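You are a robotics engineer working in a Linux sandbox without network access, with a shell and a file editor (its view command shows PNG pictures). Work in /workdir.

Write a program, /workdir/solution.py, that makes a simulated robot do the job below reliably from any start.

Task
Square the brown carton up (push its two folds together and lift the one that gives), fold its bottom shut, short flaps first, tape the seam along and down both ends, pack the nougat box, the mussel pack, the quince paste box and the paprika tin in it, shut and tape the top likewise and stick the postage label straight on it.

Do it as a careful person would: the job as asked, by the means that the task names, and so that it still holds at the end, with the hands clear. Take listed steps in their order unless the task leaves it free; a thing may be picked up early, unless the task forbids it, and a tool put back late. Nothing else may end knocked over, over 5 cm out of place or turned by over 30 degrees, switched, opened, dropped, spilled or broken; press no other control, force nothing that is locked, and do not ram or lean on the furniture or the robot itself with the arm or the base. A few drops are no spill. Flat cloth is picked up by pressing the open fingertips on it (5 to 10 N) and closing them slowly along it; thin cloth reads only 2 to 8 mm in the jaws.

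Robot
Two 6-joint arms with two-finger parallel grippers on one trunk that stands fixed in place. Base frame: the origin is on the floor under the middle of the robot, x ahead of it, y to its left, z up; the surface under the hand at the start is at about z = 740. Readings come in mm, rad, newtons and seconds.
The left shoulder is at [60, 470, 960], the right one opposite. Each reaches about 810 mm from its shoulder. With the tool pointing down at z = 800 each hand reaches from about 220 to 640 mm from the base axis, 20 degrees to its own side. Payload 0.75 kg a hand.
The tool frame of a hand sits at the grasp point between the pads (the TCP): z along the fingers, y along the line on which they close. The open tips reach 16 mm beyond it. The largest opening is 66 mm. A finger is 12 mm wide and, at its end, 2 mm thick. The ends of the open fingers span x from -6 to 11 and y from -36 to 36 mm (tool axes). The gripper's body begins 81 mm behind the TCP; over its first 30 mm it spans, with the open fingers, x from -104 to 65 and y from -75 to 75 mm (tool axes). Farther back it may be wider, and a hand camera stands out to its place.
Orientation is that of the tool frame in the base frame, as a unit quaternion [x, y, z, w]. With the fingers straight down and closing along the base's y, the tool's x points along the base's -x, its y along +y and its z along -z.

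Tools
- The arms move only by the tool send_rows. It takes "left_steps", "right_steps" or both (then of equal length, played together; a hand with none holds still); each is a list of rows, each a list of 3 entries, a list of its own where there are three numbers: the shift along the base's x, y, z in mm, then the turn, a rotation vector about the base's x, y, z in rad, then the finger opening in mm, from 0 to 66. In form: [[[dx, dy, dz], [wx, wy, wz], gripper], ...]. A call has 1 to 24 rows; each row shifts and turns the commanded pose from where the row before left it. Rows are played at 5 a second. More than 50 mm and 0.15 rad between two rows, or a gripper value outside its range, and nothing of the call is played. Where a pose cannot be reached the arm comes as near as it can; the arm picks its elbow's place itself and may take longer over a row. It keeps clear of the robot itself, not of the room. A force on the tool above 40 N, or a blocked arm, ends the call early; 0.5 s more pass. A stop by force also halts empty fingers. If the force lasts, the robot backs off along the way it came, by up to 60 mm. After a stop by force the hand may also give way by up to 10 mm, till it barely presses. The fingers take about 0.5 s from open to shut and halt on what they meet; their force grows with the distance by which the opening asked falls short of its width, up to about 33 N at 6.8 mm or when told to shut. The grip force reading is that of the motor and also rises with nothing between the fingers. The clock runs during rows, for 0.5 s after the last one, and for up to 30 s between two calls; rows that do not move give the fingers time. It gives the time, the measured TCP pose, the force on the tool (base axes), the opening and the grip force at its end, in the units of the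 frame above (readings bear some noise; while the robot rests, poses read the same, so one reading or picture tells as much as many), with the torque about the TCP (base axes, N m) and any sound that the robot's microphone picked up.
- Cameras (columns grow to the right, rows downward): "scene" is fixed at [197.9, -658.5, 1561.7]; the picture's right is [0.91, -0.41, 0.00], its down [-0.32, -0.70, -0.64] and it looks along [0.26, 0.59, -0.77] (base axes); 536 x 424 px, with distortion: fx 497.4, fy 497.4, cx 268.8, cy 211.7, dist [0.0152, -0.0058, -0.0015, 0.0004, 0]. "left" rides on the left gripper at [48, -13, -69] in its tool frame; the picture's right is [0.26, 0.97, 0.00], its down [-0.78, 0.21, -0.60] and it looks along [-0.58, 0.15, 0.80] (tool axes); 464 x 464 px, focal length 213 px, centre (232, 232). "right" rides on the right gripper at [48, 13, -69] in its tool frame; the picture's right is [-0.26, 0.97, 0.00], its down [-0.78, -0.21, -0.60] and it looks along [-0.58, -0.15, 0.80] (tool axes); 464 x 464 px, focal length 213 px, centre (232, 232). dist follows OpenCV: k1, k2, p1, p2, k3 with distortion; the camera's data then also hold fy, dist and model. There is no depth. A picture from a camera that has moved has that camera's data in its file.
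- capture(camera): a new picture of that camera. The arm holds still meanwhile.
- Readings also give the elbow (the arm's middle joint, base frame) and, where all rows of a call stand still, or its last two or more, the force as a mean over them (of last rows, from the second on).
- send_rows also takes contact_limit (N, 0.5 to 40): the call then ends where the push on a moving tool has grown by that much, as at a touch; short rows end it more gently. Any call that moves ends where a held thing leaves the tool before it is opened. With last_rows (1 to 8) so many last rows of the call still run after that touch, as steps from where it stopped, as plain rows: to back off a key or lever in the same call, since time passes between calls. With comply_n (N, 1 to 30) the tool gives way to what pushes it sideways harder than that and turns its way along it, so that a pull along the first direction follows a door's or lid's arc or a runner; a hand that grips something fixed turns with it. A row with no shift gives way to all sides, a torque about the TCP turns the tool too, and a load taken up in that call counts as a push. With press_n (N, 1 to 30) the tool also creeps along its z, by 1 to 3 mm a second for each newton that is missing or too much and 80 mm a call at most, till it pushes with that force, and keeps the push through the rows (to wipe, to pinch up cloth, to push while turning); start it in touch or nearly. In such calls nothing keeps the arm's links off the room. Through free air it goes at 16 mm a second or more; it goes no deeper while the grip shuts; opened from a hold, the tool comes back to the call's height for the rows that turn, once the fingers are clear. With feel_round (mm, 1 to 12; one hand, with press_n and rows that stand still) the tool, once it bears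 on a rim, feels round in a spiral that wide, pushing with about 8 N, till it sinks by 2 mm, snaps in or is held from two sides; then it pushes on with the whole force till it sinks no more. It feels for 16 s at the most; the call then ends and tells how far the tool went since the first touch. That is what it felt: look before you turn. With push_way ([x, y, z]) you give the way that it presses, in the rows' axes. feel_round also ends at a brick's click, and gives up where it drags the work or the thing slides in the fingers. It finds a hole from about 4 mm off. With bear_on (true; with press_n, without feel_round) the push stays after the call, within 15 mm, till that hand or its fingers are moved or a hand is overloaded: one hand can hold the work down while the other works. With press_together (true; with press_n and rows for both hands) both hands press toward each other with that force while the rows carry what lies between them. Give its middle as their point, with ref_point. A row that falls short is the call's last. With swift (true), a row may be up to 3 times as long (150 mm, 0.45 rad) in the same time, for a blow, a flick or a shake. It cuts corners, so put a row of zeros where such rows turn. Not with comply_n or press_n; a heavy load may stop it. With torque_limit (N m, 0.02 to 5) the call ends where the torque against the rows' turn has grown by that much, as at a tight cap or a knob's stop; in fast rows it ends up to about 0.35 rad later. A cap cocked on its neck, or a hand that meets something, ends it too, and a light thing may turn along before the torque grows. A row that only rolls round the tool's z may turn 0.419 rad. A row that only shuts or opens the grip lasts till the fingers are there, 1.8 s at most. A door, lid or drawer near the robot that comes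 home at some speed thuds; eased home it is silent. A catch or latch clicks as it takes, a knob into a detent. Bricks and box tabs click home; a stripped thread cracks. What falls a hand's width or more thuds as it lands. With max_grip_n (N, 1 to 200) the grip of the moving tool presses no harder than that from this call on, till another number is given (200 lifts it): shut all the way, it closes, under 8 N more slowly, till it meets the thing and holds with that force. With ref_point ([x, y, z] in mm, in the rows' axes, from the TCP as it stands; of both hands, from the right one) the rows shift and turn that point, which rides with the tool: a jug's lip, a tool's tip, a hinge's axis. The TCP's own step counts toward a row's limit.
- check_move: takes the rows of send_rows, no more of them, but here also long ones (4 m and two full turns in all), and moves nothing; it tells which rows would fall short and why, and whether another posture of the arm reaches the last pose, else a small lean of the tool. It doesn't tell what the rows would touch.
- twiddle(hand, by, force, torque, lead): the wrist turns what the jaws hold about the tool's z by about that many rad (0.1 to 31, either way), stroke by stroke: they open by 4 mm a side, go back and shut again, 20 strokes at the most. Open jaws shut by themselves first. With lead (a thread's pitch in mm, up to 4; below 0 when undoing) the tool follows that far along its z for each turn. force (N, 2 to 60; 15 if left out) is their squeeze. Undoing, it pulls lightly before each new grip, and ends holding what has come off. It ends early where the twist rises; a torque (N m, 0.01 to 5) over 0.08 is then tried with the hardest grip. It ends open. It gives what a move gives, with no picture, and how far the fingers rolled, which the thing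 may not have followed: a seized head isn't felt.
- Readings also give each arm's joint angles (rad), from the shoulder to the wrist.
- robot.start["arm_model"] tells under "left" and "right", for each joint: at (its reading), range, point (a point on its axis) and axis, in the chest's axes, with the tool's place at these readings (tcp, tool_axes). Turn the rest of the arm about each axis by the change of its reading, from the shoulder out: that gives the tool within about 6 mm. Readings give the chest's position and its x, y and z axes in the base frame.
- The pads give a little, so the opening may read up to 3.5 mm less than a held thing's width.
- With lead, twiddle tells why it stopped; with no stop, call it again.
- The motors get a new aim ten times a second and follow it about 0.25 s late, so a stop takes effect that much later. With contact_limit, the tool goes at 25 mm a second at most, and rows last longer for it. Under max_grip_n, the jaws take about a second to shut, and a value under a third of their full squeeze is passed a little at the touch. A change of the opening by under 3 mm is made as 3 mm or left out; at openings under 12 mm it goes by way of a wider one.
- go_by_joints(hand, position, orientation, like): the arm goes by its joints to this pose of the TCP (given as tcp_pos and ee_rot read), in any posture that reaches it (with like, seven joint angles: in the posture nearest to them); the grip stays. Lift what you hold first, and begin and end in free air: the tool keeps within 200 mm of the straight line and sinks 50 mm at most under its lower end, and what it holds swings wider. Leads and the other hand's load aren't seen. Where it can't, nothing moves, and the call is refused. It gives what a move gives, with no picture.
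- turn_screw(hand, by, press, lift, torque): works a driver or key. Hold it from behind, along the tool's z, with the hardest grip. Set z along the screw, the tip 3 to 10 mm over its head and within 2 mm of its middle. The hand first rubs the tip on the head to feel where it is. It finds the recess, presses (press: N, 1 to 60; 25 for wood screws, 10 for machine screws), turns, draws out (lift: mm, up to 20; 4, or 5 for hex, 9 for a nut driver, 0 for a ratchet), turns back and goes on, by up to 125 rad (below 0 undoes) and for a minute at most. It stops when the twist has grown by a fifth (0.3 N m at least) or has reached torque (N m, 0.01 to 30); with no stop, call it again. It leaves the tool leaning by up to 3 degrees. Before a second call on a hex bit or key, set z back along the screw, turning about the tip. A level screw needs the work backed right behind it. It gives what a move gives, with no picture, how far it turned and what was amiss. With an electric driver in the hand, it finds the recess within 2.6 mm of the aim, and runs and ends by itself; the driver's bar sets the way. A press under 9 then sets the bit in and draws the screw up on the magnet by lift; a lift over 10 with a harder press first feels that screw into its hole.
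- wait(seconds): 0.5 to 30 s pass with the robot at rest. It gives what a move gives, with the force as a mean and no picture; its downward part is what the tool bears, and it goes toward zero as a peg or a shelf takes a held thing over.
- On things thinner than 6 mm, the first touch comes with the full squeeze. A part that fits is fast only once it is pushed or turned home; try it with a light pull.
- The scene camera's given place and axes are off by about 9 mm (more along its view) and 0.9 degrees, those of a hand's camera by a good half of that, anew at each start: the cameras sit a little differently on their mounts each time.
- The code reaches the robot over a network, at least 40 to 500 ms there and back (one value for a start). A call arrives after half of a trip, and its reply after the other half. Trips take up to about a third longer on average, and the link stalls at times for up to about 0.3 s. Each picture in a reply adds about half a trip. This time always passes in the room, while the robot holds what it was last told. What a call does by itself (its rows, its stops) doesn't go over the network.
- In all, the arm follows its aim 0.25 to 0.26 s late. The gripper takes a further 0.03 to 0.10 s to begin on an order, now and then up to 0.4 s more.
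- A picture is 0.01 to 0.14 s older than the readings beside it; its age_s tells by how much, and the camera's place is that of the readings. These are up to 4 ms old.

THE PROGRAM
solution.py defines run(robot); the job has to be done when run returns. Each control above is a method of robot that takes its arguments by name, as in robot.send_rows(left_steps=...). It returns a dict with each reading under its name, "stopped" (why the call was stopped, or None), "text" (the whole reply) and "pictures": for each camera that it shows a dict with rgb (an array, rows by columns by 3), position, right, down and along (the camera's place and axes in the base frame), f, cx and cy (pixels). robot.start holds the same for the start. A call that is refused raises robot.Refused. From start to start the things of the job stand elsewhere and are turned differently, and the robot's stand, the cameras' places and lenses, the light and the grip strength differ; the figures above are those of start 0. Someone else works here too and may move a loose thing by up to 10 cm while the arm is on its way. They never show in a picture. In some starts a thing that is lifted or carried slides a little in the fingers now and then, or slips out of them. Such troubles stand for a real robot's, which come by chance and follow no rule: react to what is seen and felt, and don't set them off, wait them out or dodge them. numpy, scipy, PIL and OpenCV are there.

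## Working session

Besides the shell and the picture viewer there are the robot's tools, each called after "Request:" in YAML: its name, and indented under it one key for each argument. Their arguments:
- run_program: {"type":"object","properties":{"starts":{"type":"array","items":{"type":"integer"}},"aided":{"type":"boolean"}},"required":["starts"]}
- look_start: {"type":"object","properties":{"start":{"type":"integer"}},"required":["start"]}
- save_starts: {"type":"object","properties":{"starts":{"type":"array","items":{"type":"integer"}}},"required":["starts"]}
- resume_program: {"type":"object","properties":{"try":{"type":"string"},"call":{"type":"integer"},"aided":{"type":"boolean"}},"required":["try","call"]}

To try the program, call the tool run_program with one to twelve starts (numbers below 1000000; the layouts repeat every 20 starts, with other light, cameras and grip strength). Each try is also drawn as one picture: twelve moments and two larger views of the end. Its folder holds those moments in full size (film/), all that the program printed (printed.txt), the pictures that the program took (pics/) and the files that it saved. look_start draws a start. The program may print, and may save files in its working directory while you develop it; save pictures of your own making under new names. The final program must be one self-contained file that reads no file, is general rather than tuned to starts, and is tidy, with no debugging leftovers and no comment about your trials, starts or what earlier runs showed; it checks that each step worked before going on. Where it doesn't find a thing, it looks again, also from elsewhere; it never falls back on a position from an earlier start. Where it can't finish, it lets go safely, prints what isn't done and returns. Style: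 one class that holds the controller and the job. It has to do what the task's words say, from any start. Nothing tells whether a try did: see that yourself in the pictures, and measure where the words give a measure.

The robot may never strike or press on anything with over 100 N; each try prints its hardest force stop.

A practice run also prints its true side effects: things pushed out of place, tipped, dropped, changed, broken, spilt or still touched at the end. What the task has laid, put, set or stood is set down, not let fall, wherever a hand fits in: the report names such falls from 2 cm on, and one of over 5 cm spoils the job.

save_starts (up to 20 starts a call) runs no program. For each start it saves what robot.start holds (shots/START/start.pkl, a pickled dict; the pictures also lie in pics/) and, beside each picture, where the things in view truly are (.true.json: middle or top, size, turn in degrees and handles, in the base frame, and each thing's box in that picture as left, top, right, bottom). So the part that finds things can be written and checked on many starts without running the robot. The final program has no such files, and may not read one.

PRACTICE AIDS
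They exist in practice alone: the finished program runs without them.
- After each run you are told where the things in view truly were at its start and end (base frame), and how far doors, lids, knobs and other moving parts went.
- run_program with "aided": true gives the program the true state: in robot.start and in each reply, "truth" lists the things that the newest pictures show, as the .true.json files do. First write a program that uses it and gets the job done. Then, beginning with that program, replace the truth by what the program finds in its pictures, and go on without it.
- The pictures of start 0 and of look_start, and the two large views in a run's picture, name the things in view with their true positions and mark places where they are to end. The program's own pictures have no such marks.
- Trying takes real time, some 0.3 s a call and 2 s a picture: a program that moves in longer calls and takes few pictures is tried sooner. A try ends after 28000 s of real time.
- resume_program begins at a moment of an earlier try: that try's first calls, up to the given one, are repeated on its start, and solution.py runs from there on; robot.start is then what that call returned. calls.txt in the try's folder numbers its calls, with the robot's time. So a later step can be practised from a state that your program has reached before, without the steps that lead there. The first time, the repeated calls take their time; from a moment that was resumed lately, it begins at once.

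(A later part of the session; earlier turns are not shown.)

Request:
run_program:
  starts: [4,6,13,14]
  aided: true

```text
start 4: the program ran to its end; ended at 522 s after 201 calls; force stops 0; side effects: none; picture: runs/085_start4/film.png
truly, at the start (base frame, mm): brown carton middle [343.0, -103.0, 742.0], turned -78.0 degrees; nougat box middle [286.0, 214.0, 759.0], turned -87.0 degrees; brown carton inside top [302.0, -112.0, 816.0], turned -78.0 degrees; mussel pack middle [370.0, 230.0, 762.0], turned -92.0 degrees; quince paste box middle [472.0, 106.0, 766.0], turned -93.0 degrees; paprika tin middle [352.0, 105.0, 781.0], turned -83.0 degrees; postage label middle [485.0, 231.0, 823.0], turned -89.0 degrees; parcel board middle [411.0, 180.0, 744.0], turned -89.0 degrees; label feeder middle [511.0, 232.0, 785.0], turned -89.0 degrees; brown carton left bottom flap middle [257.0, -89.0, 748.0], turned to 0.0 degrees (shut 90.0, open 0.0); brown carton front bottom flap middle [260.0, -121.0, 742.0], turned to 0.0 degrees (shut 90.0, open 0.0); brown carton left top flap middle [416.0, -54.0, 748.0], turned to 0.0 degrees (shut 90.0, open 0.0); brown carton left wall middle [336.0, -71.0, 748.0], turned to 2.0 degrees (shut 90.0, open 0.0); brown carton back bottom flap middle [291.0, -263.0, 751.0], turned to 0.0 degrees (shut 90.0, open 0.0); brown carton front top flap middle [426.0, -85.0, 742.0], turned to 0.0 degrees (shut 90.0, open 0.0); brown carton back wall middle [374.0, -245.0, 751.0], turned to 178.0 degrees (shut 90.0, open 0.0)
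truly, at the end (base frame, mm): brown carton middle [426.0, -42.0, 742.0], turned -91.0 degrees; nougat box middle [286.0, 217.0, 759.0], turned -87.0 degrees; brown carton inside top [383.0, -42.0, 816.0], turned -91.0 degrees; mussel pack middle [371.0, 233.0, 762.0], turned -92.0 degrees; quince paste box middle [472.0, 109.0, 766.0], turned -93.0 degrees; paprika tin middle [352.0, 107.0, 781.0], turned -83.0 degrees; postage label middle [486.0, 234.0, 823.0], turned -89.0 degrees; brown carton left bottom flap middle [345.0, -9.0, 748.0], turned to 0.4 degrees (shut 90.0, open 0.0); brown carton back bottom flap middle [339.0, -186.0, 751.0], turned to 0.2 degrees (shut 90.0, open 0.0); brown carton front bottom flap middle [340.0, -41.0, 742.0], turned to 0.0 degrees (shut 90.0, open 0.0); brown carton left wall middle [426.0, -9.0, 748.0], turned to 2.0 degrees (shut 90.0, open 0.0); brown carton back wall middle [424.0, -187.0, 751.0], turned to 178.0 degrees (shut 90.0, open 0.0); brown carton left top flap middle [507.0, -10.0, 748.0], turned to 0.3 degrees (shut 90.0, open 0.0); brown carton front top flap middle [511.0, -43.0, 742.0], turned to 0.1 degrees (shut 90.0, open 0.0); brown carton back top flap middle [509.0, -188.0, 751.0], turned to 0.3 degrees (shut 90.0, open 0.0); parcel board middle [411.0, 183.0, 744.0], turned -89.0 degrees
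truly, parts that move: brown carton left bottom flap turns from 90 (shut) to 0 (open) degrees: 0 at the start, 0 to 0.5 on the way, 0.4 at the end; brown carton front bottom flap turns from 90 (shut) to 0 (open) degrees: 0 at the start, -0.1 to 0.1 on the way, 0 at the end; brown carton left top flap turns from 90 (shut) to 0 (open) degrees: 0 at the start, 0 to 1.3 on the way, 0.3 at the end; brown carton left wall turns from 90 (shut) to 0 (open) degrees: 2 at the start, 2 to 2 on the way, 2 at the end; brown carton back bottom flap turns from 90 (shut) to 0 (open) degrees: 0 at the start, 0 to 0.5 on the way, 0.2 at the end; brown carton front top flap turns from 90 (shut) to 0 (open) degrees: 0 at the start, -0.9 to 0.3 on the way, 0.1 at the end; brown carton back wall turns from 90 (shut) to 0 (open) degrees: 178 at the start, 178 to 178 on the way, 178 at the end; brown carton back top flap turns from 90 (shut) to 0 (open) degrees: 0 at the start, 0 to 0.4 on the way, 0.3 at the end
open_up: the carton is not to be found
open_up: the carton is not to be found
open_up: the carton is not to be found

start 6: the program ran to its end; ended at 583 s after 244 calls; force stops 0; side effects: none; picture: runs/085_start6/film.png
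truly, at the start (base frame, mm): brown carton middle [431.0, -128.0, 742.0], turned -90.0 degrees; nougat box middle [572.0, 200.0, 759.0], turned 87.0 degrees; brown carton inside top [388.0, -128.0, 816.0], turned -90.0 degrees; mussel pack middle [486.0, 193.0, 762.0], turned 82.0 degrees; quince paste box middle [398.0, 326.0, 766.0], turned 81.0 degrees; paprika tin middle [518.0, 315.0, 781.0], turned 91.0 degrees; postage label middle [372.0, 203.0, 823.0], turned 85.0 degrees; label feeder middle [346.0, 206.0, 785.0], turned 85.0 degrees; brown carton left bottom flap middle [349.0, -95.0, 748.0], turned to 0.0 degrees (shut 90.0, open 0.0); brown carton front bottom flap middle [345.0, -128.0, 742.0], turned to 0.0 degrees (shut 90.0, open 0.0); brown carton left wall middle [431.0, -95.0, 748.0], turned to 2.0 degrees (shut 90.0, open 0.0); parcel board middle [451.0, 246.0, 744.0], turned 85.0 degrees; brown carton left top flap middle [512.0, -95.0, 748.0], turned to 0.0 degrees (shut 90.0, open 0.0); brown carton back bottom flap middle [346.0, -273.0, 751.0], turned to 0.0 degrees (shut 90.0, open 0.0); brown carton front top flap middle [516.0, -128.0, 742.0], turned to 0.0 degrees (shut 90.0, open 0.0); brown carton back wall middle [431.0, -273.0, 751.0], turned to 178.0 degrees (shut 90.0, open 0.0)
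truly, at the end (base frame, mm): nougat box middle [572.0, 203.0, 759.0], turned 87.0 degrees; brown carton inside top [443.0, 23.0, 816.0], turned -95.0 degrees; mussel pack middle [486.0, 195.0, 762.0], turned 82.0 degrees; quince paste box middle [397.0, 328.0, 766.0], turned 81.0 degrees; paprika tin middle [517.0, 318.0, 781.0], turned 91.0 degrees; postage label middle [372.0, 205.0, 823.0], turned 85.0 degrees; brown carton left bottom flap middle [407.0, 59.0, 748.0], turned to 0.4 degrees (shut 90.0, open 0.0); brown carton front bottom flap middle [401.0, 27.0, 742.0], turned to 0.0 degrees (shut 90.0, open 0.0); brown carton right bottom flap middle [390.0, -151.0, 744.0], turned to -0.0 degrees (shut 90.0, open 0.0); brown carton back bottom flap middle [389.0, -118.0, 750.0], turned to 0.5 degrees (shut 90.0, open 0.0); brown carton left wall middle [488.0, 52.0, 748.0], turned to 2.0 degrees (shut 90.0, open 0.0); brown carton back wall middle [474.0, -125.0, 751.0], turned to 178.0 degrees (shut 90.0, open 0.0); label feeder middle [346.0, 207.0, 785.0], turned 85.0 degrees; brown carton back top flap middle [558.0, -132.0, 750.0], turned to 0.5 degrees (shut 90.0, open 0.0); brown carton left top flap middle [569.0, 46.0, 748.0], turned to 0.4 degrees (shut 90.0, open 0.0); brown carton front top flap middle [570.0, 13.0, 742.0], turned to -0.0 degrees (shut 90.0, open 0.0)
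truly, parts that move: brown carton left bottom flap turns from 90 (shut) to 0 (open) degrees: 0 at the start, 0 to 0.6 on the way, 0.4 at the end; brown carton front bottom flap turns from 90 (shut) to 0 (open) degrees: 0 at the start, -0.1 to 0.1 on the way, 0 at the end; brown carton left wall turns from 90 (shut) to 0 (open) degrees: 2 at the start, 2 to 2 on the way, 2 at the end; brown carton left top flap turns from 90 (shut) to 0 (open) degrees: 0 at the start, 0 to 0.4 on the way, 0.4 at the end; brown carton back bottom flap turns from 90 (shut) to 0 (open) degrees: 0 at the start, 0 to 0.5 on the way, 0.5 at the end; brown carton front top flap turns from 90 (shut) to 0 (open) degrees: 0 at the start, 0 to 0 on the way, -0 at the end; brown carton back wall turns from 90 (shut) to 0 (open) degrees: 178 at the start, 178 to 178 on the way, 178 at the end; brown carton back top flap turns from 90 (shut) to 0 (open) degrees: 0 at the start, 0 to 0.5 on the way, 0.5 at the end
open_up: the carton is not to be found
open_up: the carton is not to be found
open_up: the carton is not to be found
open_up: the carton is not to be found

start 13: the program ran to its end; ended at 543 s after 254 calls; force stops 0; side effects: none; picture: runs/085_start13/film.png
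truly, at the start (base frame, mm): nougat box middle [290.0, 135.0, 759.0], turned -86.0 degrees; brown carton inside top [402.0, -175.0, 816.0], turned -121.0 degrees; mussel pack middle [374.0, 154.0, 762.0], turned -91.0 degrees; quince paste box middle [479.0, 33.0, 766.0], turned -92.0 degrees; paprika tin middle [360.0, 28.0, 781.0], turned -82.0 degrees; postage label middle [489.0, 158.0, 823.0], turned -88.0 degrees; brown carton left bottom flap middle [386.0, -127.0, 748.0], turned to 0.0 degrees (shut 90.0, open 0.0); brown carton front bottom flap middle [365.0, -153.0, 742.0], turned to 0.0 degrees (shut 90.0, open 0.0); parcel board middle [416.0, 105.0, 744.0], turned -88.0 degrees; label feeder middle [515.0, 159.0, 785.0], turned -88.0 degrees; brown carton back bottom flap middle [290.0, -277.0, 751.0], turned to 0.0 degrees (shut 90.0, open 0.0); brown carton left wall middle [455.0, -169.0, 748.0], turned to 2.0 degrees (shut 90.0, open 0.0); brown carton back wall middle [363.0, -321.0, 751.0], turned to 178.0 degrees (shut 90.0, open 0.0); brown carton left top flap middle [525.0, -211.0, 748.0], turned to 0.0 degrees (shut 90.0, open 0.0); brown carton front top flap middle [511.0, -241.0, 742.0], turned to 0.0 degrees (shut 90.0, open 0.0); brown carton back top flap middle [436.0, -365.0, 751.0], turned to 0.0 degrees (shut 90.0, open 0.0)
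truly, at the end (base frame, mm): nougat box middle [290.0, 150.0, 759.0], turned -86.0 degrees; brown carton inside top [341.0, -220.0, 816.0], turned -49.0 degrees; mussel pack middle [374.0, 167.0, 762.0], turned -91.0 degrees; quince paste box middle [478.0, 45.0, 766.0], turned -92.0 degrees; paprika tin middle [358.0, 42.0, 781.0], turned -82.0 degrees; postage label middle [489.0, 170.0, 823.0], turned -88.0 degrees; brown carton left wall middle [351.0, -167.0, 748.0], turned to 2.0 degrees (shut 90.0, open 0.0); brown carton left top flap middle [413.0, -114.0, 749.0], turned to -1.2 degrees (shut 90.0, open 0.0); brown carton back bottom flap middle [404.0, -357.0, 751.0], turned to -0.7 degrees (shut 90.0, open 0.0); brown carton front top flap middle [437.0, -136.0, 743.0], turned to 1.2 degrees (shut 90.0, open 0.0); brown carton left bottom flap middle [290.0, -221.0, 748.0], turned to -0.5 degrees (shut 90.0, open 0.0); brown carton front bottom flap middle [309.0, -248.0, 742.0], turned to 0.7 degrees (shut 90.0, open 0.0); brown carton back wall middle [468.0, -301.0, 751.0], turned to 178.0 degrees (shut 90.0, open 0.0); red tape gun middle [431.0, -541.0, 777.0], turned -9.0 degrees; brown carton back top flap middle [532.0, -246.0, 750.0], turned to 0.4 degrees (shut 90.0, open 0.0); tape gun board middle [431.0, -553.0, 744.0], turned -99.0 degrees
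truly, parts that move: brown carton left bottom flap turns from 90 (shut) to 0 (open) degrees: 0 at the start, -1.1 to 0.4 on the way, -0.5 at the end; brown carton front bottom flap turns from 90 (shut) to 0 (open) degrees: 0 at the start, 0 to 0.7 on the way, 0.7 at the end; brown carton back bottom flap turns from 90 (shut) to 0 (open) degrees: 0 at the start, -0.7 to 0.4 on the way, -0.7 at the end; brown carton left wall turns from 90 (shut) to 0 (open) degrees: 2 at the start, 2 to 2 on the way, 2 at the end; brown carton back wall turns from 90 (shut) to 0 (open) degrees: 178 at the start, 178 to 178 on the way, 178 at the end; brown carton left top flap turns from 90 (shut) to 0 (open) degrees: 0 at the start, -1.2 to 1.8 on the way, -1.2 at the end; brown carton front top flap turns from 90 (shut) to 0 (open) degrees: 0 at the start, -1.5 to 1.2 on the way, 1.2 at the end; brown carton back top flap turns from 90 (shut) to 0 (open) degrees: 0 at the start, -0.5 to 0.4 on the way, 0.4 at the end
open_up: the carton is not to be found
open_up: the carton is not to be found

start 14: the program ran to its end; ended at 541 s after 216 calls; force stops 1, the hardest at 40 N; side effects: none; picture: runs/085_start14/film.png
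truly, at the start (base frame, mm): nougat box middle [501.0, 395.0, 759.0], turned 174.0 degrees; brown carton inside top [349.0, -56.0, 816.0], turned -104.0 degrees; mussel pack middle [504.0, 309.0, 762.0], turned 169.0 degrees; quince paste box middle [366.0, 227.0, 766.0], turned 168.0 degrees; paprika tin middle [383.0, 346.0, 781.0], turned 178.0 degrees; postage label middle [488.0, 195.0, 823.0], turned 172.0 degrees; parcel board middle [449.0, 276.0, 744.0], turned 172.0 degrees; brown carton left bottom flap middle [320.0, -14.0, 748.0], turned to 0.0 degrees (shut 90.0, open 0.0); brown carton front bottom flap middle [308.0, -45.0, 742.0], turned to 0.0 degrees (shut 90.0, open 0.0); label feeder middle [484.0, 169.0, 785.0], turned 172.0 degrees; brown carton left wall middle [398.0, -34.0, 748.0], turned to 2.0 degrees (shut 90.0, open 0.0); brown carton back bottom flap middle [272.0, -186.0, 751.0], turned to 0.0 degrees (shut 90.0, open 0.0); brown carton back wall middle [355.0, -206.0, 751.0], turned to 178.0 degrees (shut 90.0, open 0.0); brown carton left top flap middle [477.0, -54.0, 748.0], turned to 0.0 degrees (shut 90.0, open 0.0); brown carton front top flap middle [473.0, -87.0, 742.0], turned to 0.0 degrees (shut 90.0, open 0.0); yellow t-shirt middle [723.0, 285.0, 776.0], its own corners (two of the hem, then the upper outer ends) [[644.0, 280.0, 745.0], [716.0, 289.0, 745.0], [772.0, 186.0, 745.0], [668.0, 361.0, 745.0]], the middle of its top edge [806.0, 263.0, 749.0], 20% lying open
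truly, at the end (base frame, mm): brown carton middle [428.0, -79.0, 742.0], turned -70.0 degrees; nougat box middle [500.0, 410.0, 759.0], turned 175.0 degrees; brown carton inside top [389.0, -93.0, 816.0], turned -70.0 degrees; mussel pack middle [504.0, 324.0, 762.0], turned 170.0 degrees; quince paste box middle [368.0, 239.0, 766.0], turned 169.0 degrees; paprika tin middle [383.0, 358.0, 781.0], turned 179.0 degrees; postage label middle [491.0, 209.0, 823.0], turned 173.0 degrees; brown carton left wall middle [417.0, -48.0, 748.0], turned to 2.0 degrees (shut 90.0, open 0.0); brown carton back bottom flap middle [398.0, -244.0, 751.0], turned to -0.8 degrees (shut 90.0, open 0.0); brown carton left bottom flap middle [341.0, -76.0, 748.0], turned to -0.1 degrees (shut 90.0, open 0.0); brown carton left top flap middle [493.0, -20.0, 749.0], turned to -1.0 degrees (shut 90.0, open 0.0); brown carton front bottom flap middle [348.0, -108.0, 742.0], turned to 0.3 degrees (shut 90.0, open 0.0); brown carton back wall middle [478.0, -215.0, 751.0], turned to 178.0 degrees (shut 90.0, open 0.0); brown carton front top flap middle [508.0, -50.0, 743.0], turned to 1.2 degrees (shut 90.0, open 0.0); label feeder middle [488.0, 184.0, 785.0], turned 173.0 degrees; brown carton back top flap middle [558.0, -186.0, 750.0], turned to 0.4 degrees (shut 90.0, open 0.0)
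truly, parts that move: brown carton left bottom flap turns from 90 (shut) to 0 (open) degrees: 0 at the start, -0.1 to 0.3 on the way, -0.1 at the end; brown carton front bottom flap turns from 90 (shut) to 0 (open) degrees: 0 at the start, 0 to 0.3 on the way, 0.3 at the end; brown carton left wall turns from 90 (shut) to 0 (open) degrees: 2 at the start, 2 to 2 on the way, 2 at the end; brown carton back bottom flap turns from 90 (shut) to 0 (open) degrees: 0 at the start, -0.8 to 0.4 on the way, -0.8 at the end; brown carton back wall turns from 90 (shut) to 0 (open) degrees: 178 at the start, 178 to 178 on the way, 178 at the end; brown carton left top flap turns from 90 (shut) to 0 (open) degrees: 0 at the start, -1 to 1.4 on the way, -1 at the end; brown carton front top flap turns from 90 (shut) to 0 (open) degrees: 0 at the start, -1 to 1.2 on the way, 1.2 at the end; brown carton back top flap turns from 90 (shut) to 0 (open) degrees: 0 at the start, 0 to 0.4 on the way, 0.4 at the end
open_up: stopped in row 3 (left hand): the force on the tool passed its limit at 40 N (the readings are from after the stop); the commanded pose is now the measured one
open_up: the carton is not to be found
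```

```bash
cd /workdir; cut -c1-190 runs/085_start6/log.txt | head -75
```

```text
== looking over the table t 0
   flat e 0.61 c 0.81 c 434 -197 745 yaw -89.4 up 0 0 100 th 0 fl 0 0 0 0 | 0 0 0 0 | true c 431 -200 746 yaw -90.0 up 0 -0 100 th 2 fl 0 0 0 0 | 0 0 0 0
frame: yaw 0.4 shift at centre 3 4 1 res ['-0 0 0', '-0 -0 0', '-0 -0 0', '0 -0 0', '1 -1 0', '-0 0 0', '0 1 3'] edge 255 []
offsets [array([ 0.03, -0.19,  0.05, -1.35, -0.07, -0.79]), array([ 0.38,  0.03, -0.22,  0.38, -1.41, -0.88])] c 434 -197 745 yaw -89.4 up 0 0 100 th 0 fl 0 0 0 0 | 0 0 0 0
== squaring the carton up t 117
  place 466 -157 -88 strain 1.2 now 434 -197 -89 strain 3.1 (12 s)
CK open_up 2.0 call 56 t 149
    [60] open_up:1622 l 437 4 760 e 4 -1 9 F -13 12 11 gap 0.0 | r 401 -360 767 e 1 0 7 F -6 -6 24
    [61] open_up:1625 l 436 6 760 e 4 0 1 F 11 -11 -7 gap 0.0 | r 399 -360 769 e -1 0 1 F 8 1 -8
    [65] open_up:1627 l 445 16 761 e 13 11 2 F 8 -1 -4 gap 0.0 | r 401 -318 798 e 1 -9 -3 F -3 -10 -7
    [66] open_up:1628 l 445 16 761 e 12 11 1 F 9 -2 -5 gap 0.0 | r 399 -314 833 e -1 -6 -3 F -1 -4 -7
    [68] open_up:1632 l 433 20 813 e 1 2 -1 F 10 -10 -7 gap 0.0 | r 398 -179 906 e 0 -1 -2 F -8 -6 1
    [70] open_up:1634 l 434 -31 808 e 2 1 -0 F -12 13 3 gap 0.0 | r 399 -296 881 e -1 -1 -1 F 1 1 3
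    [71] open_up:1636 l 434 -1 876 e 2 1 -3 F 11 -13 -4 gap 0.0 | r 399 -337 959 e -0 -0 -2 F 0 1 -6
   [76] fit 0.18 c 437 -129 768 yaw -93.0 up 0 0 100 th 18 fl 0 0 0 0 | 0 0 0 0 (lrs, 1 s)
         true    c 440 -96 747 yaw -92.4 up 0 -0 100 th 2 fl -0 0 0 0 | -0 0 0 0  err -3 -33 20 -0.6
   [81] fit 0.27 c 438 -95 768 yaw -93.0 up 0 0 100 th 18 fl 0 0 0 0 | 0 0 0 0 (lrslrs, 3 s)
         true    c 440 -96 747 yaw -92.4 up 0 -0 100 th 2 fl -0 0 0 0 | -0 0 0 0  err -2 1 20 -0.6
   [86] fit 0.26 c 439 -94 768 yaw -92.9 up 0 0 100 th 18 fl 0 0 0 0 | 0 0 0 0 (lrslrslrs, 15 s)
         true    c 440 -96 747 yaw -92.4 up 0 -0 100 th 2 fl -0 0 0 0 | -0 0 0 0  err -1 2 20 -0.5
  FAILED open_up 2.0 : the carton is not to be found @ see_carton:1307 < open_up:1637
    [87] withdraw:1381 r 367 -205 1061 e 1 0 5 F 4 2 -2
    [88] withdraw:1381 l 365 -84 1062 e -1 -1 11 F 3 -6 -1
    [89] withdraw:1381 r 367 -205 1061 e 1 -0 5 F 3 2 -2
    [90] withdraw:1381 l 365 -84 1062 e -1 -1 12 F 3 -6 -1
   flat e 0.56 c 0.64 c 440 -94 745 yaw -92.5 up 0 0 100 th 0 fl 0 0 0 0 | 0 0 0 0 | true c 440 -96 747 yaw -92.3 up 0 0 100 th 2 fl -0 0 0 0 | -0 0 0 0
  place 424 -165 -81 strain 1.6 now 440 -94 88 strain 3.5 (13 s)
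CK open_up 0.5 call 96 t 248
    [102] open_up:1622 l 484 100 759 e -0 -3 8 F -15 13 12 gap 0.0 | r 433 -259 767 e 0 -2 7 F -10 -5 21
    [103] open_up:1625 l 484 101 759 e -0 -2 1 F 10 -8 -6 gap 0.0 | r 432 -259 766 e -1 -2 -1 F 2 1 -6
    [107] open_up:1627 l 492 111 761 e 7 8 2 F 12 -0 -4 gap 0.0 | r 437 -216 796 e 2 -11 -4 F -3 -10 -8
    [108] open_up:1628 l 492 112 761 e 8 9 2 F 10 -0 -6 gap 0.0 | r 435 -212 832 e -0 -8 -2 F 10 0 -5
    [110] open_up:1632 l 484 120 813 e -1 1 -1 F 9 -6 -6 gap 0.0 | r 450 -86 912 e 10 -10 6 F -11 -19 8
    [112] open_up:1634 l 482 70 808 e -1 0 1 F -11 8 4 gap 0.0 | r 436 -192 880 e 0 -1 -0 F 11 5 -3
    [113] open_up:1636 l 484 99 875 e -0 0 -2 F 14 -8 -5 gap 0.0 | r 434 -234 960 e 0 -1 1 F -0 1 -5
   [118] fit 0.25 c 436 -39 768 yaw -95.1 up 0 0 100 th 18 fl 0 0 0 0 | 0 0 0 0 (lrs, 1 s)
         true    c 437 -44 747 yaw -94.1 up 0 0 100 th 2 fl -0 -0 0 0 | 0 0 0 0  err -2 6 20 -1.1
   [123] fit 0.27 c 436 -39 768 yaw -94.6 up 0 0 100 th 18 fl 0 0 0 0 | 0 0 0 0 (lrslrs, 3 s)
         true    c 437 -44 747 yaw -94.1 up 0 0 100 th 2 fl -0 -0 0 0 | 0 0 0 0  err -1 6 20 -0.6
   [128] fit 0.26 c 436 -43 768 yaw -94.5 up 0 0 100 th 18 fl 0 0 0 0 | 0 0 0 0 (lrslrslrs, 15 s)
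         true    c 437 -44 747 yaw -94.1 up 0 -0 100 th 2 fl -0 -0 0 0 | 0 0 0 0  err -1 2 20 -0.5
  FAILED open_up 0.5 : the carton is not to be found @ see_carton:1307 < open_up:1637
    [129] withdraw:1381 r 360 -103 1051 e -3 -0 -1 F 5 4 -0
    [130] withdraw:1381 l 373 -5 1057 e -0 0 -0 F -2 4 -1
    [131] withdraw:1381 r 360 -103 1051 e -3 -0 -1 F 4 3 -1
    [132] withdraw:1381 l 373 -5 1057 e -1 0 -0 F -3 4 -1
   flat e 0.58 c 0.62 c 437 -43 745 yaw -93.8 up 0 0 100 th 0 fl 0 0 0 0 | 0 0 0 0 | true c 437 -44 747 yaw -94.1 up 0 -0 100 th 2 fl -0 -0 0 0 | 0 0 0 0
  place 467 -143 87 strain 1.3 now 437 -43 86 strain inf (12 s)
CK drag 467 -143 call 138 t 349
    [141] drag:1504 l 336 87 773 e -0 2 0 F 2 -2 4 gap 0.0 | r 427 -194 774 e 1 -0 2 F 2 2 4 gap 0.0
    [142] drag:1506 l 335 88 768 e -1 3 3 F -2 2 17 gap 0.0 | r 427 -195 768 e -0 -1 3 F 0 0 19 gap 0.0
    [143] drag:1507 l 367 -12 767 e 2 4 2 F -10 21 13 gap 0.0 | r 460 -295 770 e 1 -1 5 F 9 4 3 gap 0.0
    [144] drag:1509 l 367 -14 767 e 2 2 2 F -8 16 5 gap 0.0 | r 460 -295 770 e 1 -1 5 F 4 2 -1 gap 0.0
    [145] drag:1510 l 363 -15 822 e -2 1 -3 F 0 -1 -6 gap 0.0 | r 459 -296 824 e 1 -1 -1 F -0 -0 -6 gap 0.0
   flat e 0.58 c 0.57 c 471 -144 745 yaw -93.5 up 0 0 100 th 0 fl 0 0 0 0 | 0 0 0 0 | true c 471 -145 747 yaw -93.5 up 0 -0 100 th 2 fl -0 -0 0 0 | 0 0 0 0
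CK open_up 3.5 call 151 t 366
    [155] open_up:1622 l 485 56 760 e 2 -2 9 F -12 12 12 gap 0.0 | r 460 -309 767 e -0 -3 7 F -18 -6 22
    [156] open_up:1625 l 483 58 760 e -0 -1 1 F 13 -11 -7 gap 0.0 | r 459 -310 770 e -2 -3 -1 F 10 2 -6
    [160] open_up:1627 l 489 67 761 e 6 9 2 F 10 0 -5 gap 0.0 | r 467 -267 800 e 3 -13 -2 F -2 -10 -7
    [161] open_up:1628 l 490 68 761 e 7 9 2 F 9 2 -4 gap 0.0 | r 466 -264 835 e 2 -10 -2 F 9 -3 -5
    [163] open_up:1632 l 483 71 813 e -1 -0 -2 F 13 -10 -7 gap 0.0 | r 472 -127 910 e 0 -2 0 F -9 -8 2
    [165] open_up:1634 l 480 22 808 e -1 1 -0 F -14 11 2 gap 0.0 | r 465 -242 884 e 1 -2 1 F 8 3 -4
    [166] open_up:1636 l 482 52 876 e -0 1 -2 F 14 -12 -4 gap 0.0 | r 461 -284 963 e -1 -1 1 F -0 1 -6
   [171] fit 0.20 c 471 -64 779 yaw -95.6 up 0 0 100 th 28 fl 0 0 0 0 | 0 0 0 0 (lrs, 1 s)
         true    c 476 -48 747 yaw -94.5 up 0 0 100 th 2 fl 0 -0 0 0 | 0 0 0 0  err -5 -16 32 -1.1
   [176] fit 0.28 c 474 -48 768 yaw -95.5 up 0 0 100 th 18 fl 0 0 0 0 | 0 0 0 0 (lrslrs, 4 s)
         true    c 476 -48 747 yaw -94.5 up 0 0 100 th 2 fl 0 -0 0 0 | 0 0 0 0  err -2 -0 20 -0.9
   [181] fit 0.27 c 475 -46 768 yaw -95.2 up 0 0 100 th 18 fl 0 0 0 0 | 0 0 0 0 (lrslrslrs, 16 s)
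         true    c 476 -48 747 yaw -94.5 up 0 0 100 th 2 fl 0 -0 0 0 | 0 0 0 0  err -2 2 20 -0.7
  FAILED open_up 3.5 : the carton is not to be found @ see_carton:1307 < open_up:1637
    [182] withdraw:1381 r 404 -151 1061 e -0 0 5 F 3 3 -3
    [183] withdraw:1381 l 393 -53 1061 e -1 0 7 F 3 -5 0
    [184] withdraw:1381 r 404 -151 1061 e -1 0 5 F 4 3 -0
    [185] withdraw:1381 l 393 -53 1062 e -1 0 8 F 4 -6 0
   flat e 0.64 c 0.65 c 476 -46 745 yaw -94.5 up 0 0 100 th 0 fl 0 0 0 0 | 0 0 0 0 | true c 476 -48 747 yaw -94.5 up 0 0 100 th 2 fl 0 -0 0 0 | 0 0 0 0
```

View /workdir/runs/085_start6/film.png

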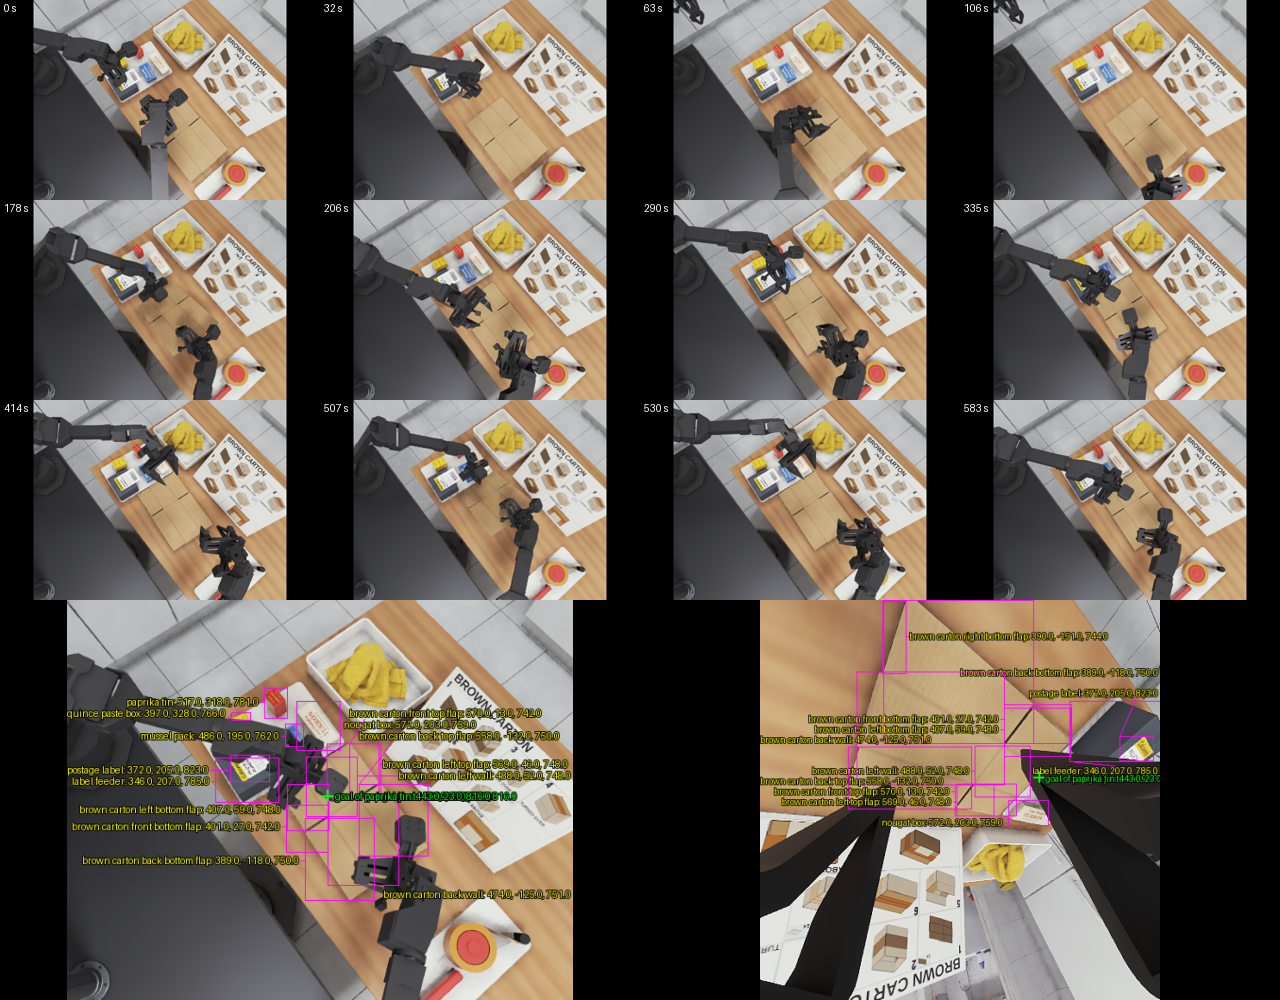

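```bash
cd /workdir; ls old; grep -n "def " old/st1.py; sed -n 1,75p old/st1.py | cut -c1-220
```

```text
an1.py
an2.py
an3.py
an4.py
an5.py
an6.py
an7.py
an8.py
cam.py
design.py
dev5.py
dev6.py
exp_buckle.py
fake.py
fake0.py
lay.py
lib.py
src_ctx5
st1.py
st2.py
st3.py
stiff.pkl
t1.py
t2.py
t3.py
t4.py
tr.py
1:def square(d):
17:    def side(h,p,t):
26:    def arc(th,push,move,drop=0,r=145): th=np.radians(th); c=vec(210+r*np.cos(th),r*np.sin(th)); c*=1-push/norm(c); return A+u*(move+c[0])+Z*(c[1]+4-drop)
36:def moved(k,R,about_pt,shift=0):
38:def pinch_options(k,end,index,offs,gammas,betas,depth=8):
44:def stand(d):
51:    def at(phi,lift):
71:def overbend(d):
75:    def shear(th):
83:    def go(t0,t1):
92:def overbend2(d):
95:    def off(th): kk=changed(k,angle=th); return flap(kk,BOTTOM,BACK).hinge-flap(kk,BOTTOM,FRONT).hinge
96:    def go(t0,t1):
104:def standing(pos,yaw,angle,up=-1,flaps=None):
107:def carry(k,G,kk):
109:def overbend3(d):
117:    def at(th,gap=0):
120:    def go(t0,t1,gap=0):
131:def overbend4(d):
134:    def at(th):
136:    def back(): d.glide('left',p0+vec(15,45,10))
149:    def tip(a,r,i=LEFT): f=flap(kk,BOTTOM,i,a); return f.hinge+r*f.way+(BOARD+3)*f.out
155:def tip_pose(point,normal,R,gap=0):
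158:def fold_plan(d,h,k,end,i,angles,r=50,side=0,tilts=(0,10,20,30,45,55),opening=0):
167:def shorts(d):
176:    def go(js): d.follow({h:d.line(h,B[h].pos[js],step=12) for h in SIDE}); d.state()
181:def short1(d):
190:    def go(js): d.glide('left',B.pos[js],step=12); d.state()
195:def pinch_fold(d,h,k,end,i,top=48,deep=(90,),depth=16):
203:def short2(d):
222:def fold(d,h,k,end,i,to=90,top=50,depth=12,stay=False,watch=False):
244:def short3(d):
246:def st(d,guess=None,**kw):
250:def move_by_flap(d,k,xy,yaw,end=BOTTOM,i=BACK):
257:def short3(d):
260:def sweep_plan(d,h,k,end,i,to=100,a0=None,s=22,sides=(-15,0,15),least=-8):
278:def sweep(d,h,k,end,i,to=100,watch=True,**kw):
285:def short4(d):
288:def long1(d):
290:def sweep_plan(d,h,k,end,i,to=100,a0=None,s=22,sides=(-15,0,15),least=-8):
292:    def fl(a): f=flap(k,end,i,sg*a); f.face=f.hinge+BOARD*f.out*(sg>0); f.out=f.out*sg; return f
310:def hold(d,k,end,tilt=58,inside=72,roll=1):
316:def long2(d):
319:def crease(d,h,k,end,i,deep=42):
331:def long3(d):
333:def long4(d):
346:def long1(d):
348:def crease(d,h,k,end,i,to=152,s=22,r=46,watch=False):
353:    def add(point,t,gap,lean,back=0):
370:def long5(d):
374:def tool_options(tilts,azimuths,rolls=(0,180)):
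376:def top_frame(k,end):
379:def long_flaps(d,k,end,r=52):
398:def take_gun(d,G=vec(459,-477,777),Rg=np.eye(3)):
406:def gun_pose(roller,lean,s,up):
409:def tape_path(k,end,down=55,wall_push=4,top_push=7,lean=58):
413:def long6(d):
def square(d):
    d.world6(); k=d.state(); u=unit(k.rot[:,0]*[1,1,0]); d.verbose=False
    for h in SIDE: d.by_joints(h,inverse(h,vec(350,-200*SIDE[h],1000),frame(-Z,x=-X)))
    c0=k.pos*[1,1,0]+753*Z; c1=vec(405,-165,753)
    ps=lambda s,f: c0+(c1-c0)*f+s*(spin(Z,-90-12*f)@X)
    S={}
    for h,s in (('left',-110),('right',70)):
        t,az,ro=grid([5,20,35,45],np.arange(0,360,30),np.arange(0,360,45))
        R=(frame(tilted(t,az),x=-X)@spin(Z,ro))[:,None]; P=np.array([ps(s,0)+50*Z,ps(s,0),ps(s,1)])-R@TIP
        b=S[h]=d.choose(h,P,R,cost=t/20,opening=0,touch=('table','carton'))
        d.travel(h,b.q[0],grip=0)
    d.settle(*SIDE)
    d.together({h:(b.pos[1]-6*Z,b.rot[1]) for h,b in S.items()},5)
    d.together({h:(b.pos[2]-6*Z,b.rot[1]) for h,b in S.items()},8)
    d.together({h:(b.pos[2]+60*Z,b.rot[1]) for h,b in S.items()},4)
    k=d.state(); u=unit(k.rot[:,0]*[1,1,0]); A=(k.pos-u*177.5)*[1,1,0]+740*Z; C=A+355*u
    def side(h,p,t):
        w=u*-SIDE[h]; R=frame(w*np.sin(np.radians(t))-Z*np.cos(np.radians(t)),x=-w); return p-R@vec(-6,0,16),R
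    L=lambda p,t=27:side('left',p,t); R=lambda p,t=30:side('right',p,t)
    for h,(p,r) in (('left',L(A-14*u+45*Z)),('right',R(C+10*u+45*Z))):
        b=d.choose(h,p[None,None],r,least=-50); d.travel(h,b.q[0],grip=66)
    d.settle(*SIDE); d.verbose=True
    d.together({'left':L(A-14*u+0*Z),'right':R(C+10*u+9*Z)},6); d.settle('right',tolerance=.8)
    A=A-12*u; C=C-12*u
    d.glide('right',*R(C-14*u+9*Z),step=5)
    def arc(th,push,move,drop=0,r=145): th=np.radians(th); c=vec(210+r*np.cos(th),r*np.sin(th)); c*=1-push/norm(c); return A+u*(move+c[0])+Z*(c[1]+4-drop)
    d.glide('right',*R(arc(9,20,0)),step=5)
    d.glide('right',*R(arc(14,28,0)),step=4); d.state()
    for th,push,move,tl,tr,drop in ((28,18,0,27,28,0),(42,10,10,32,25,0),(55,6,30,38,22,2),(70,4,55,44,20,12),(85,2,70,50,20,22),(102,0,75,55,20,22)):
        d.together({'left':L(A+u*move+(12*np.sin(np.radians(tl))+2)*Z,tl),'right':R(arc(th,push,move,drop),tr)},5)
    d.state()
    for th,drop in ((85,25),(70,25),(50,20)):
        d.together({'left':L(A+u*72+12*Z,52),'right':R(arc(th,0,75,drop),20)},6); d.state()
    d.together({'left':L(A+u*10+100*Z,45),'right':R(arc(50,-25,75)+60*Z,20)},5); d.state()
    d.ck('open')
def moved(k,R,about_pt,shift=0):
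    return changed(k,pos=about_pt+R@(k.pos-about_pt)+shift,rot=R@k.rot)
def pinch_options(k,end,index,offs,gammas,betas,depth=8):
    f=flap(k,end,index); o,g,b,fl=grid(offs,gammas,betas,[0,180])
    z0=-f.way*np.cos(np.radians(g))[:,None]+f.along*np.sin(np.radians(g))[:,None]
    R=spin(f.along,b)@frame(z0,y=f.out)@spin(Z,fl)
    P=f.hinge+(spin(f.along,b)@(f.way*(FLAP-depth)+f.out*BOARD/2))+o[:,None]*f.along
    return P,R,o,g,b
def stand(d):
    k=d.state(); d.verbose=False
    d.travel('left',inverse('left',vec(380,150,1050),frame(tilted(20,-60),x=-X)))
    f=flap(k,BOTTOM,BACK); u=k.rot[:,0]
    P,R,o,g,b=pinch_options(k,BOTTOM,BACK,[-60,-40,-20,0],[-15,0,15,30,45,60],[0,10,20,30,40])
    # carton path
    target=k.pos*[1,1,0]+vec(0,40,0); target[0]=400
    def at(phi,lift):
        kk=moved(k,spin(-u,phi),k.pos); pts=np.array([flap(kk,TOP,i).hinge+FLAP*flap(kk,TOP,i).way for i in (FRONT,BACK)])
        e=pts[0]; kk.pos=kk.pos+(TABLE+lift-e[2])*Z; return kk,e-kk.pos*0
    kend,_=at(90,0); kend.pos[:2]=target[:2]; fe=flap(kend,TOP,FRONT); edge=fe.hinge+FLAP*fe.way
    path=[]
    for phi in (0,15,30,45,60,70,80,90):
        kk=moved(kend,spin(-u,phi-90),edge); w=max(1-phi/60,0); k0=moved(kend,spin(-u,-90),edge)
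        kk.pos=kk.pos+(k.pos-k0.pos)*w+Z*(12 if 0<phi<60 else 0); path.append(kk)
    p0=f.hinge+f.way*(FLAP-8)+f.out*2+o[:,None]*f.along; PP=[p0-50*R[...,2],p0];RR=[R,R]
    for kk in path:
        T=kk.rot@k.rot.T; ff=flap(kk,BOTTOM,BACK); un=spin(ff.along,-b*min(1,len(PP)/4-.5))
        p=(P-k.pos)@T.T+kk.pos; PP.append(ff.hinge+np.einsum('nij,nj->ni',un,p-ff.hinge)); RR.append(un@T@R)
    PP=np.stack(PP,1);RR=np.stack(RR,1)
    best=d.choose('right',PP,RR,cost=np.abs(b)/20+np.abs(g)/40,opening=45,ignore=('carton',),least=10)
    i=best.index; say('opt',o[i],g[i],b[i],best.room,best.score,best.q[[0,1,-1]])
    d.travel('right',best.q[0],grip=55); d.settle('right'); d.verbose=True
    d.glide('right',best.pos[1],best.rot[1]); d.set_grip('right',0); d.state()
    for j0,j in ((2,4),(5,6),(7,8),(9,9)):
        d.glide('right',best.pos[j0:j+1],best.rot[j0:j+1]); d.state(); say('   want',I(path[j-2].pos),path[j-2].rot[:,1])
    d.ck('stood')
def overbend(d):
    k=d.state(); d.verbose=False
    P,R,o,g,b=pinch_options(k,BOTTOM,FRONT,[-70,-50,-30,-10,10],[0,20,35,50,60],[0],depth=10)
    f0=flap(k,BOTTOM,FRONT); b0=flap(k,BOTTOM,BACK)
    def shear(th):
```

```bash
cd /workdir; for n in 4 13 14; do echo == $n; grep -v "withdraw\|fit 0\|true   " runs/085_start$n/log.txt | cut -c1-170 | sed -n 3,24p; done
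```

```text
== 4
frame: yaw 0.7 shift at centre 0 4 -3 res ['1 -1 0', '-0 -1 0', '0 -0 0', '0 -1 0', '-1 -1 0', '-0 1 0', '0 2 3'] edge 200 []
offsets [array([ 0.34,  0.39,  0.13, -3.05,  1.27,  0.39]), array([ 1.8 ,  0.76, -0.33, -3.72, -0.89,  1.83])] c 359 -173 741 yaw -77.0 up 0 0 100 th 0 fl 0 0 0 0 | 0 0 0
== squaring the carton up t 128
  place 408 -167 90 strain 2.0 now 359 -173 -77 strain 4.2 (14 s)
CK open_up 2.0 call 55 t 160
    [58] open_up:1622 l 313 21 757 e -1 -2 9 F -10 18 19 gap 0.0 | r 395 -331 763 e -1 1 7 F -14 -6 25
    [59] open_up:1625 l 313 21 757 e -1 -2 1 F 6 -10 -6 gap 0.0 | r 394 -331 764 e -2 0 -1 F 4 -0 -7
    [63] open_up:1627 l 312 27 757 e -1 4 1 F 2 4 1 gap 0.0 | r 393 -300 796 e 9 -19 -1 F 3 -21 -6
    [64] open_up:1628 l 313 28 757 e -1 5 1 F 1 3 -0 gap 0.0 | r 390 -292 832 e 7 -12 0 F 1 -10 -4
    [66] open_up:1632 l 311 37 811 e -0 -0 -1 F 6 -10 -7 gap 0.0 | r 365 -164 908 e 10 -9 4 F -8 -20 10
    [68] open_up:1634 l 321 -10 803 e -1 1 -1 F -6 10 4 gap 0.0 | r 381 -268 876 e -0 -1 -1 F 1 0 4
    [69] open_up:1636 l 315 18 873 e -0 1 -2 F 6 -11 -4 gap 0.0 | r 390 -310 956 e -0 -1 0 F 0 0 -6
  FAILED open_up 2.0 : the carton is not to be found @ see_carton:1307 < open_up:1637
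   flat e 0.59 c 0.56 c 340 -121 741 yaw -81.3 up 0 0 100 th 0 fl 0 0 0 0 | 0 0 0 0 | true c 341 -122 744 yaw -81.6 up 0 -0 100 th 2 fl 0 0 0 0 | 0 0 0 0
  place 416 -168 87 strain 2.0 now 340 -121 -81 strain 14.6 (13 s)
CK drag 416 -168 call 95 t 269
    [98] drag:1504 l 284 40 770 e -0 1 1 F 2 -3 4 gap 0.0 | r 361 -270 769 e -1 0 0 F 2 2 4 gap 0.0
    [99] drag:1506 l 284 41 763 e -1 2 2 F 0 -3 17 gap 0.0 | r 361 -271 766 e -0 -0 5 F -3 -2 28 gap 0.0
    [100] drag:1507 l 393 3 762 e -2 3 1 F -15 19 11 gap 0.0 | r 407 -316 766 e 0 3 4 F -12 -2 17 gap 0.0
    [101] drag:1509 l 396 2 763 e 0 2 2 F -13 17 7 gap 0.0 | r 408 -317 765 e 1 2 4 F -8 0 11 gap 0.0
    [102] drag:1510 l 396 1 821 e 1 2 -1 F -1 2 -6 gap 0.0 | r 408 -320 822 e 1 -1 1 F -2 0 -7 gap 0.0
   flat e 0.59 c 0.55 c 417 -168 741 yaw -92.9 up 0 0 100 th 0 fl 0 0 0 0 | 0 0 0 0 | true c 418 -169 744 yaw -93.1 up 0 0 100 th 2 fl 0 0 0 0 | 0 0 0 -0
== 13
frame: yaw 0.3 shift at centre -1 2 -2 res ['-0 0 0', '-0 1 0', '-0 1 0', '1 0 0', '-0 -1 0', '-0 -2 0', '1 -0 3'] edge 200 []
offsets [array([-1.18, -0.27,  0.31,  2.45,  1.43,  2.67]), array([ 0.21,  0.18,  0.01, -0.03, -0.05,  0.1 ])] c 399 -257 742 yaw -120.8 up 0 0 100 th 0 fl 0 0 0 0 | 0 0 
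== squaring the carton up t 124
  place 450 -240 -57 strain 3.3 now 399 -257 59 strain inf (14 s)
CK drag 450 -240 call 55 t 156
    [58] drag:1504 l 397 -113 777 e 1 -3 6 F 2 -4 3 gap 0.0 | r 366 -309 770 e -1 0 0 F 2 1 5 gap 0.0
    [62] drag:1506 l 398 -110 767 e 2 -1 4 F -14 24 18 gap 0.0 | r 366 -309 767 e -1 -0 5 F -4 -6 27 gap 0.0
    [63] drag:1507 l 327 -168 768 e 5 0 5 F -6 22 14 gap 0.0 | r 483 -297 767 e 2 -5 5 F -13 -8 17 gap 0.0
    [64] drag:1509 l 326 -169 768 e 4 -1 5 F -7 22 8 gap 0.0 | r 485 -296 767 e 4 -4 5 F -12 -7 11 gap 0.0
    [65] drag:1510 l 322 -166 822 e -0 2 -1 F 2 -0 -6 gap 0.0 | r 482 -295 822 e 1 -3 -0 F 0 0 -7 gap 0.0
CK open_up 2.0 call 81 t 198
    [87] open_up:1622 l 350 -58 758 e -0 -2 9 F -10 24 16 gap 0.0 | r 523 -376 764 e -1 0 7 F -11 -4 17
    [88] open_up:1625 l 350 -58 759 e -1 -1 1 F 9 -16 -7 gap 0.0 | r 520 -375 765 e -3 1 -1 F 12 1 -5
    [92] open_up:1627 l 348 -56 759 e -2 0 2 F 7 -12 -5 gap 0.0 | r 501 -352 797 e 2 -21 -1 F 14 -11 -6
    [93] open_up:1628 l 348 -56 759 e -2 0 2 F 7 -11 -5 gap 0.0 | r 501 -348 832 e 3 -18 0 F 0 -10 -4
    [95] open_up:1632 l 343 -45 811 e -0 -1 -1 F 7 -14 -6 gap 0.0 | r 452 -238 919 e 15 -21 14 F 12 -15 10
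    [97] open_up:1634 l 366 -86 804 e -2 2 -2 F -9 16 2 gap 0.0 | r 493 -320 878 e 1 -1 -1 F -12 -1 1
    [98] open_up:1636 l 353 -60 875 e 0 2 -1 F 8 -14 -3 gap 0.0 | r 512 -358 955 e -0 -1 -2 F -14 0 -3
  FAILED open_up 2.0 : the carton is not to be found @ see_carton:1307 < open_up:1637
  place 431 -241 -67 strain 2.9 now 431 -233 -66 strain 5.9 (13 s)
CK drag 431 -241 call 133 t 317
    [136] drag:1504 l 367 -74 784 e 0 -1 1 F 2 -4 4 gap 0.0 | r 455 -290 781 e -1 -1 -1 F 2 1 4 gap 0.0
== 14
frame: yaw 0.1 shift at centre -2 -1 0 res ['-0 -0 0', '-0 0 0', '0 -1 0', '0 -1 0', '-1 -0 0', '-0 -1 0', '1 2 3'] edge 199 []
offsets [array([-0.07, -0.82,  0.9 ,  0.06,  0.31, -0.85]), array([ 0.24, -0.17, -0.09, -0.74,  0.86, -1.52])] c 370 -139 744 yaw -104.5 up 0 0 100 th 0 fl 0 0 0 0 | 0 0 
== squaring the carton up t 137
  place 441 -170 -72 strain 2.2 now 370 -139 76 strain 10.8 (13 s)
CK drag 441 -170 call 55 t 169
    [58] drag:1504 l 416 22 773 e -2 -0 0 F 3 -3 4 gap 0.0 | r 341 -248 771 e -0 -1 -1 F 2 1 4 gap 0.0
    [62] drag:1506 l 422 23 768 e 4 1 4 F -2 5 12 gap 0.0 | r 341 -245 770 e -1 1 6 F -7 -7 23 gap 0.0
    [63] drag:1507 l 398 -4 768 e 2 2 3 F -10 16 13 gap 0.0 | r 473 -275 770 e -1 1 6 F -16 -6 17 gap 0.0
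    [64] drag:1509 l 398 -5 768 e 2 1 3 F -2 4 9 gap 0.0 | r 475 -275 771 e 1 1 7 F -10 -4 12 gap 0.0
    [65] drag:1510 l 397 -5 823 e 1 1 -2 F 0 -0 -7 gap 0.0 | r 475 -277 824 e 0 -2 -0 F -2 -0 -9 gap 0.0
CK open_up 2.0 call 81 t 221
    [87] open_up:1622 l 383 27 761 e -1 -4 11 F -10 17 20 gap 0.0 | r 486 -322 767 e 1 -2 9 F -14 -5 19
    [88] open_up:1625 l 382 28 761 e -2 -2 1 F 10 -11 -6 gap 0.0 | r 485 -322 768 e -1 -2 -1 F 7 1 -7
    [92] open_up:1627 l 381 32 761 e -3 2 1 F 4 0 -2 gap 0.0 | r 479 -289 803 e 8 -19 2 F 3 -13 -6
    [93] open_up:1628 l 382 33 761 e -2 2 1 F 4 1 -2 gap 0.0 | r 477 -286 838 e 7 -16 2 F 2 -10 -5
  [95] STOPPED stopped in row 3 (left hand): the force on the tool passed its limit at 40 N (the readings are from after the stop); the commanded pose is n
  FAILED open_up 2.0 : stopped in row 3 (left hand): the force on the tool passed its limit at 40 N (the readings are from after the stop); the commanded pose is now the 
  place 383 -167 -86 strain 1.9 now 392 -115 -84 strain 3.9 (13 s)
CK open_up 0.5 call 121 t 316
    [127] open_up:1622 l 374 83 760 e 3 1 10 F -14 16 22 gap 0.0 | r 410 -276 767 e 1 2 9 F -13 -9 25
    [128] open_up:1625 l 373 84 760 e 2 1 2 F 2 -5 -4 gap 0.0 | r 409 -276 768 e -0 2 -0 F 8 1 -6
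    [130] open_up:1627 l 377 90 760 e 6 7 1 F 6 2 -2 gap 0.0 | r 408 -240 794 e 4 -14 -6 F -1 -14 -8
```

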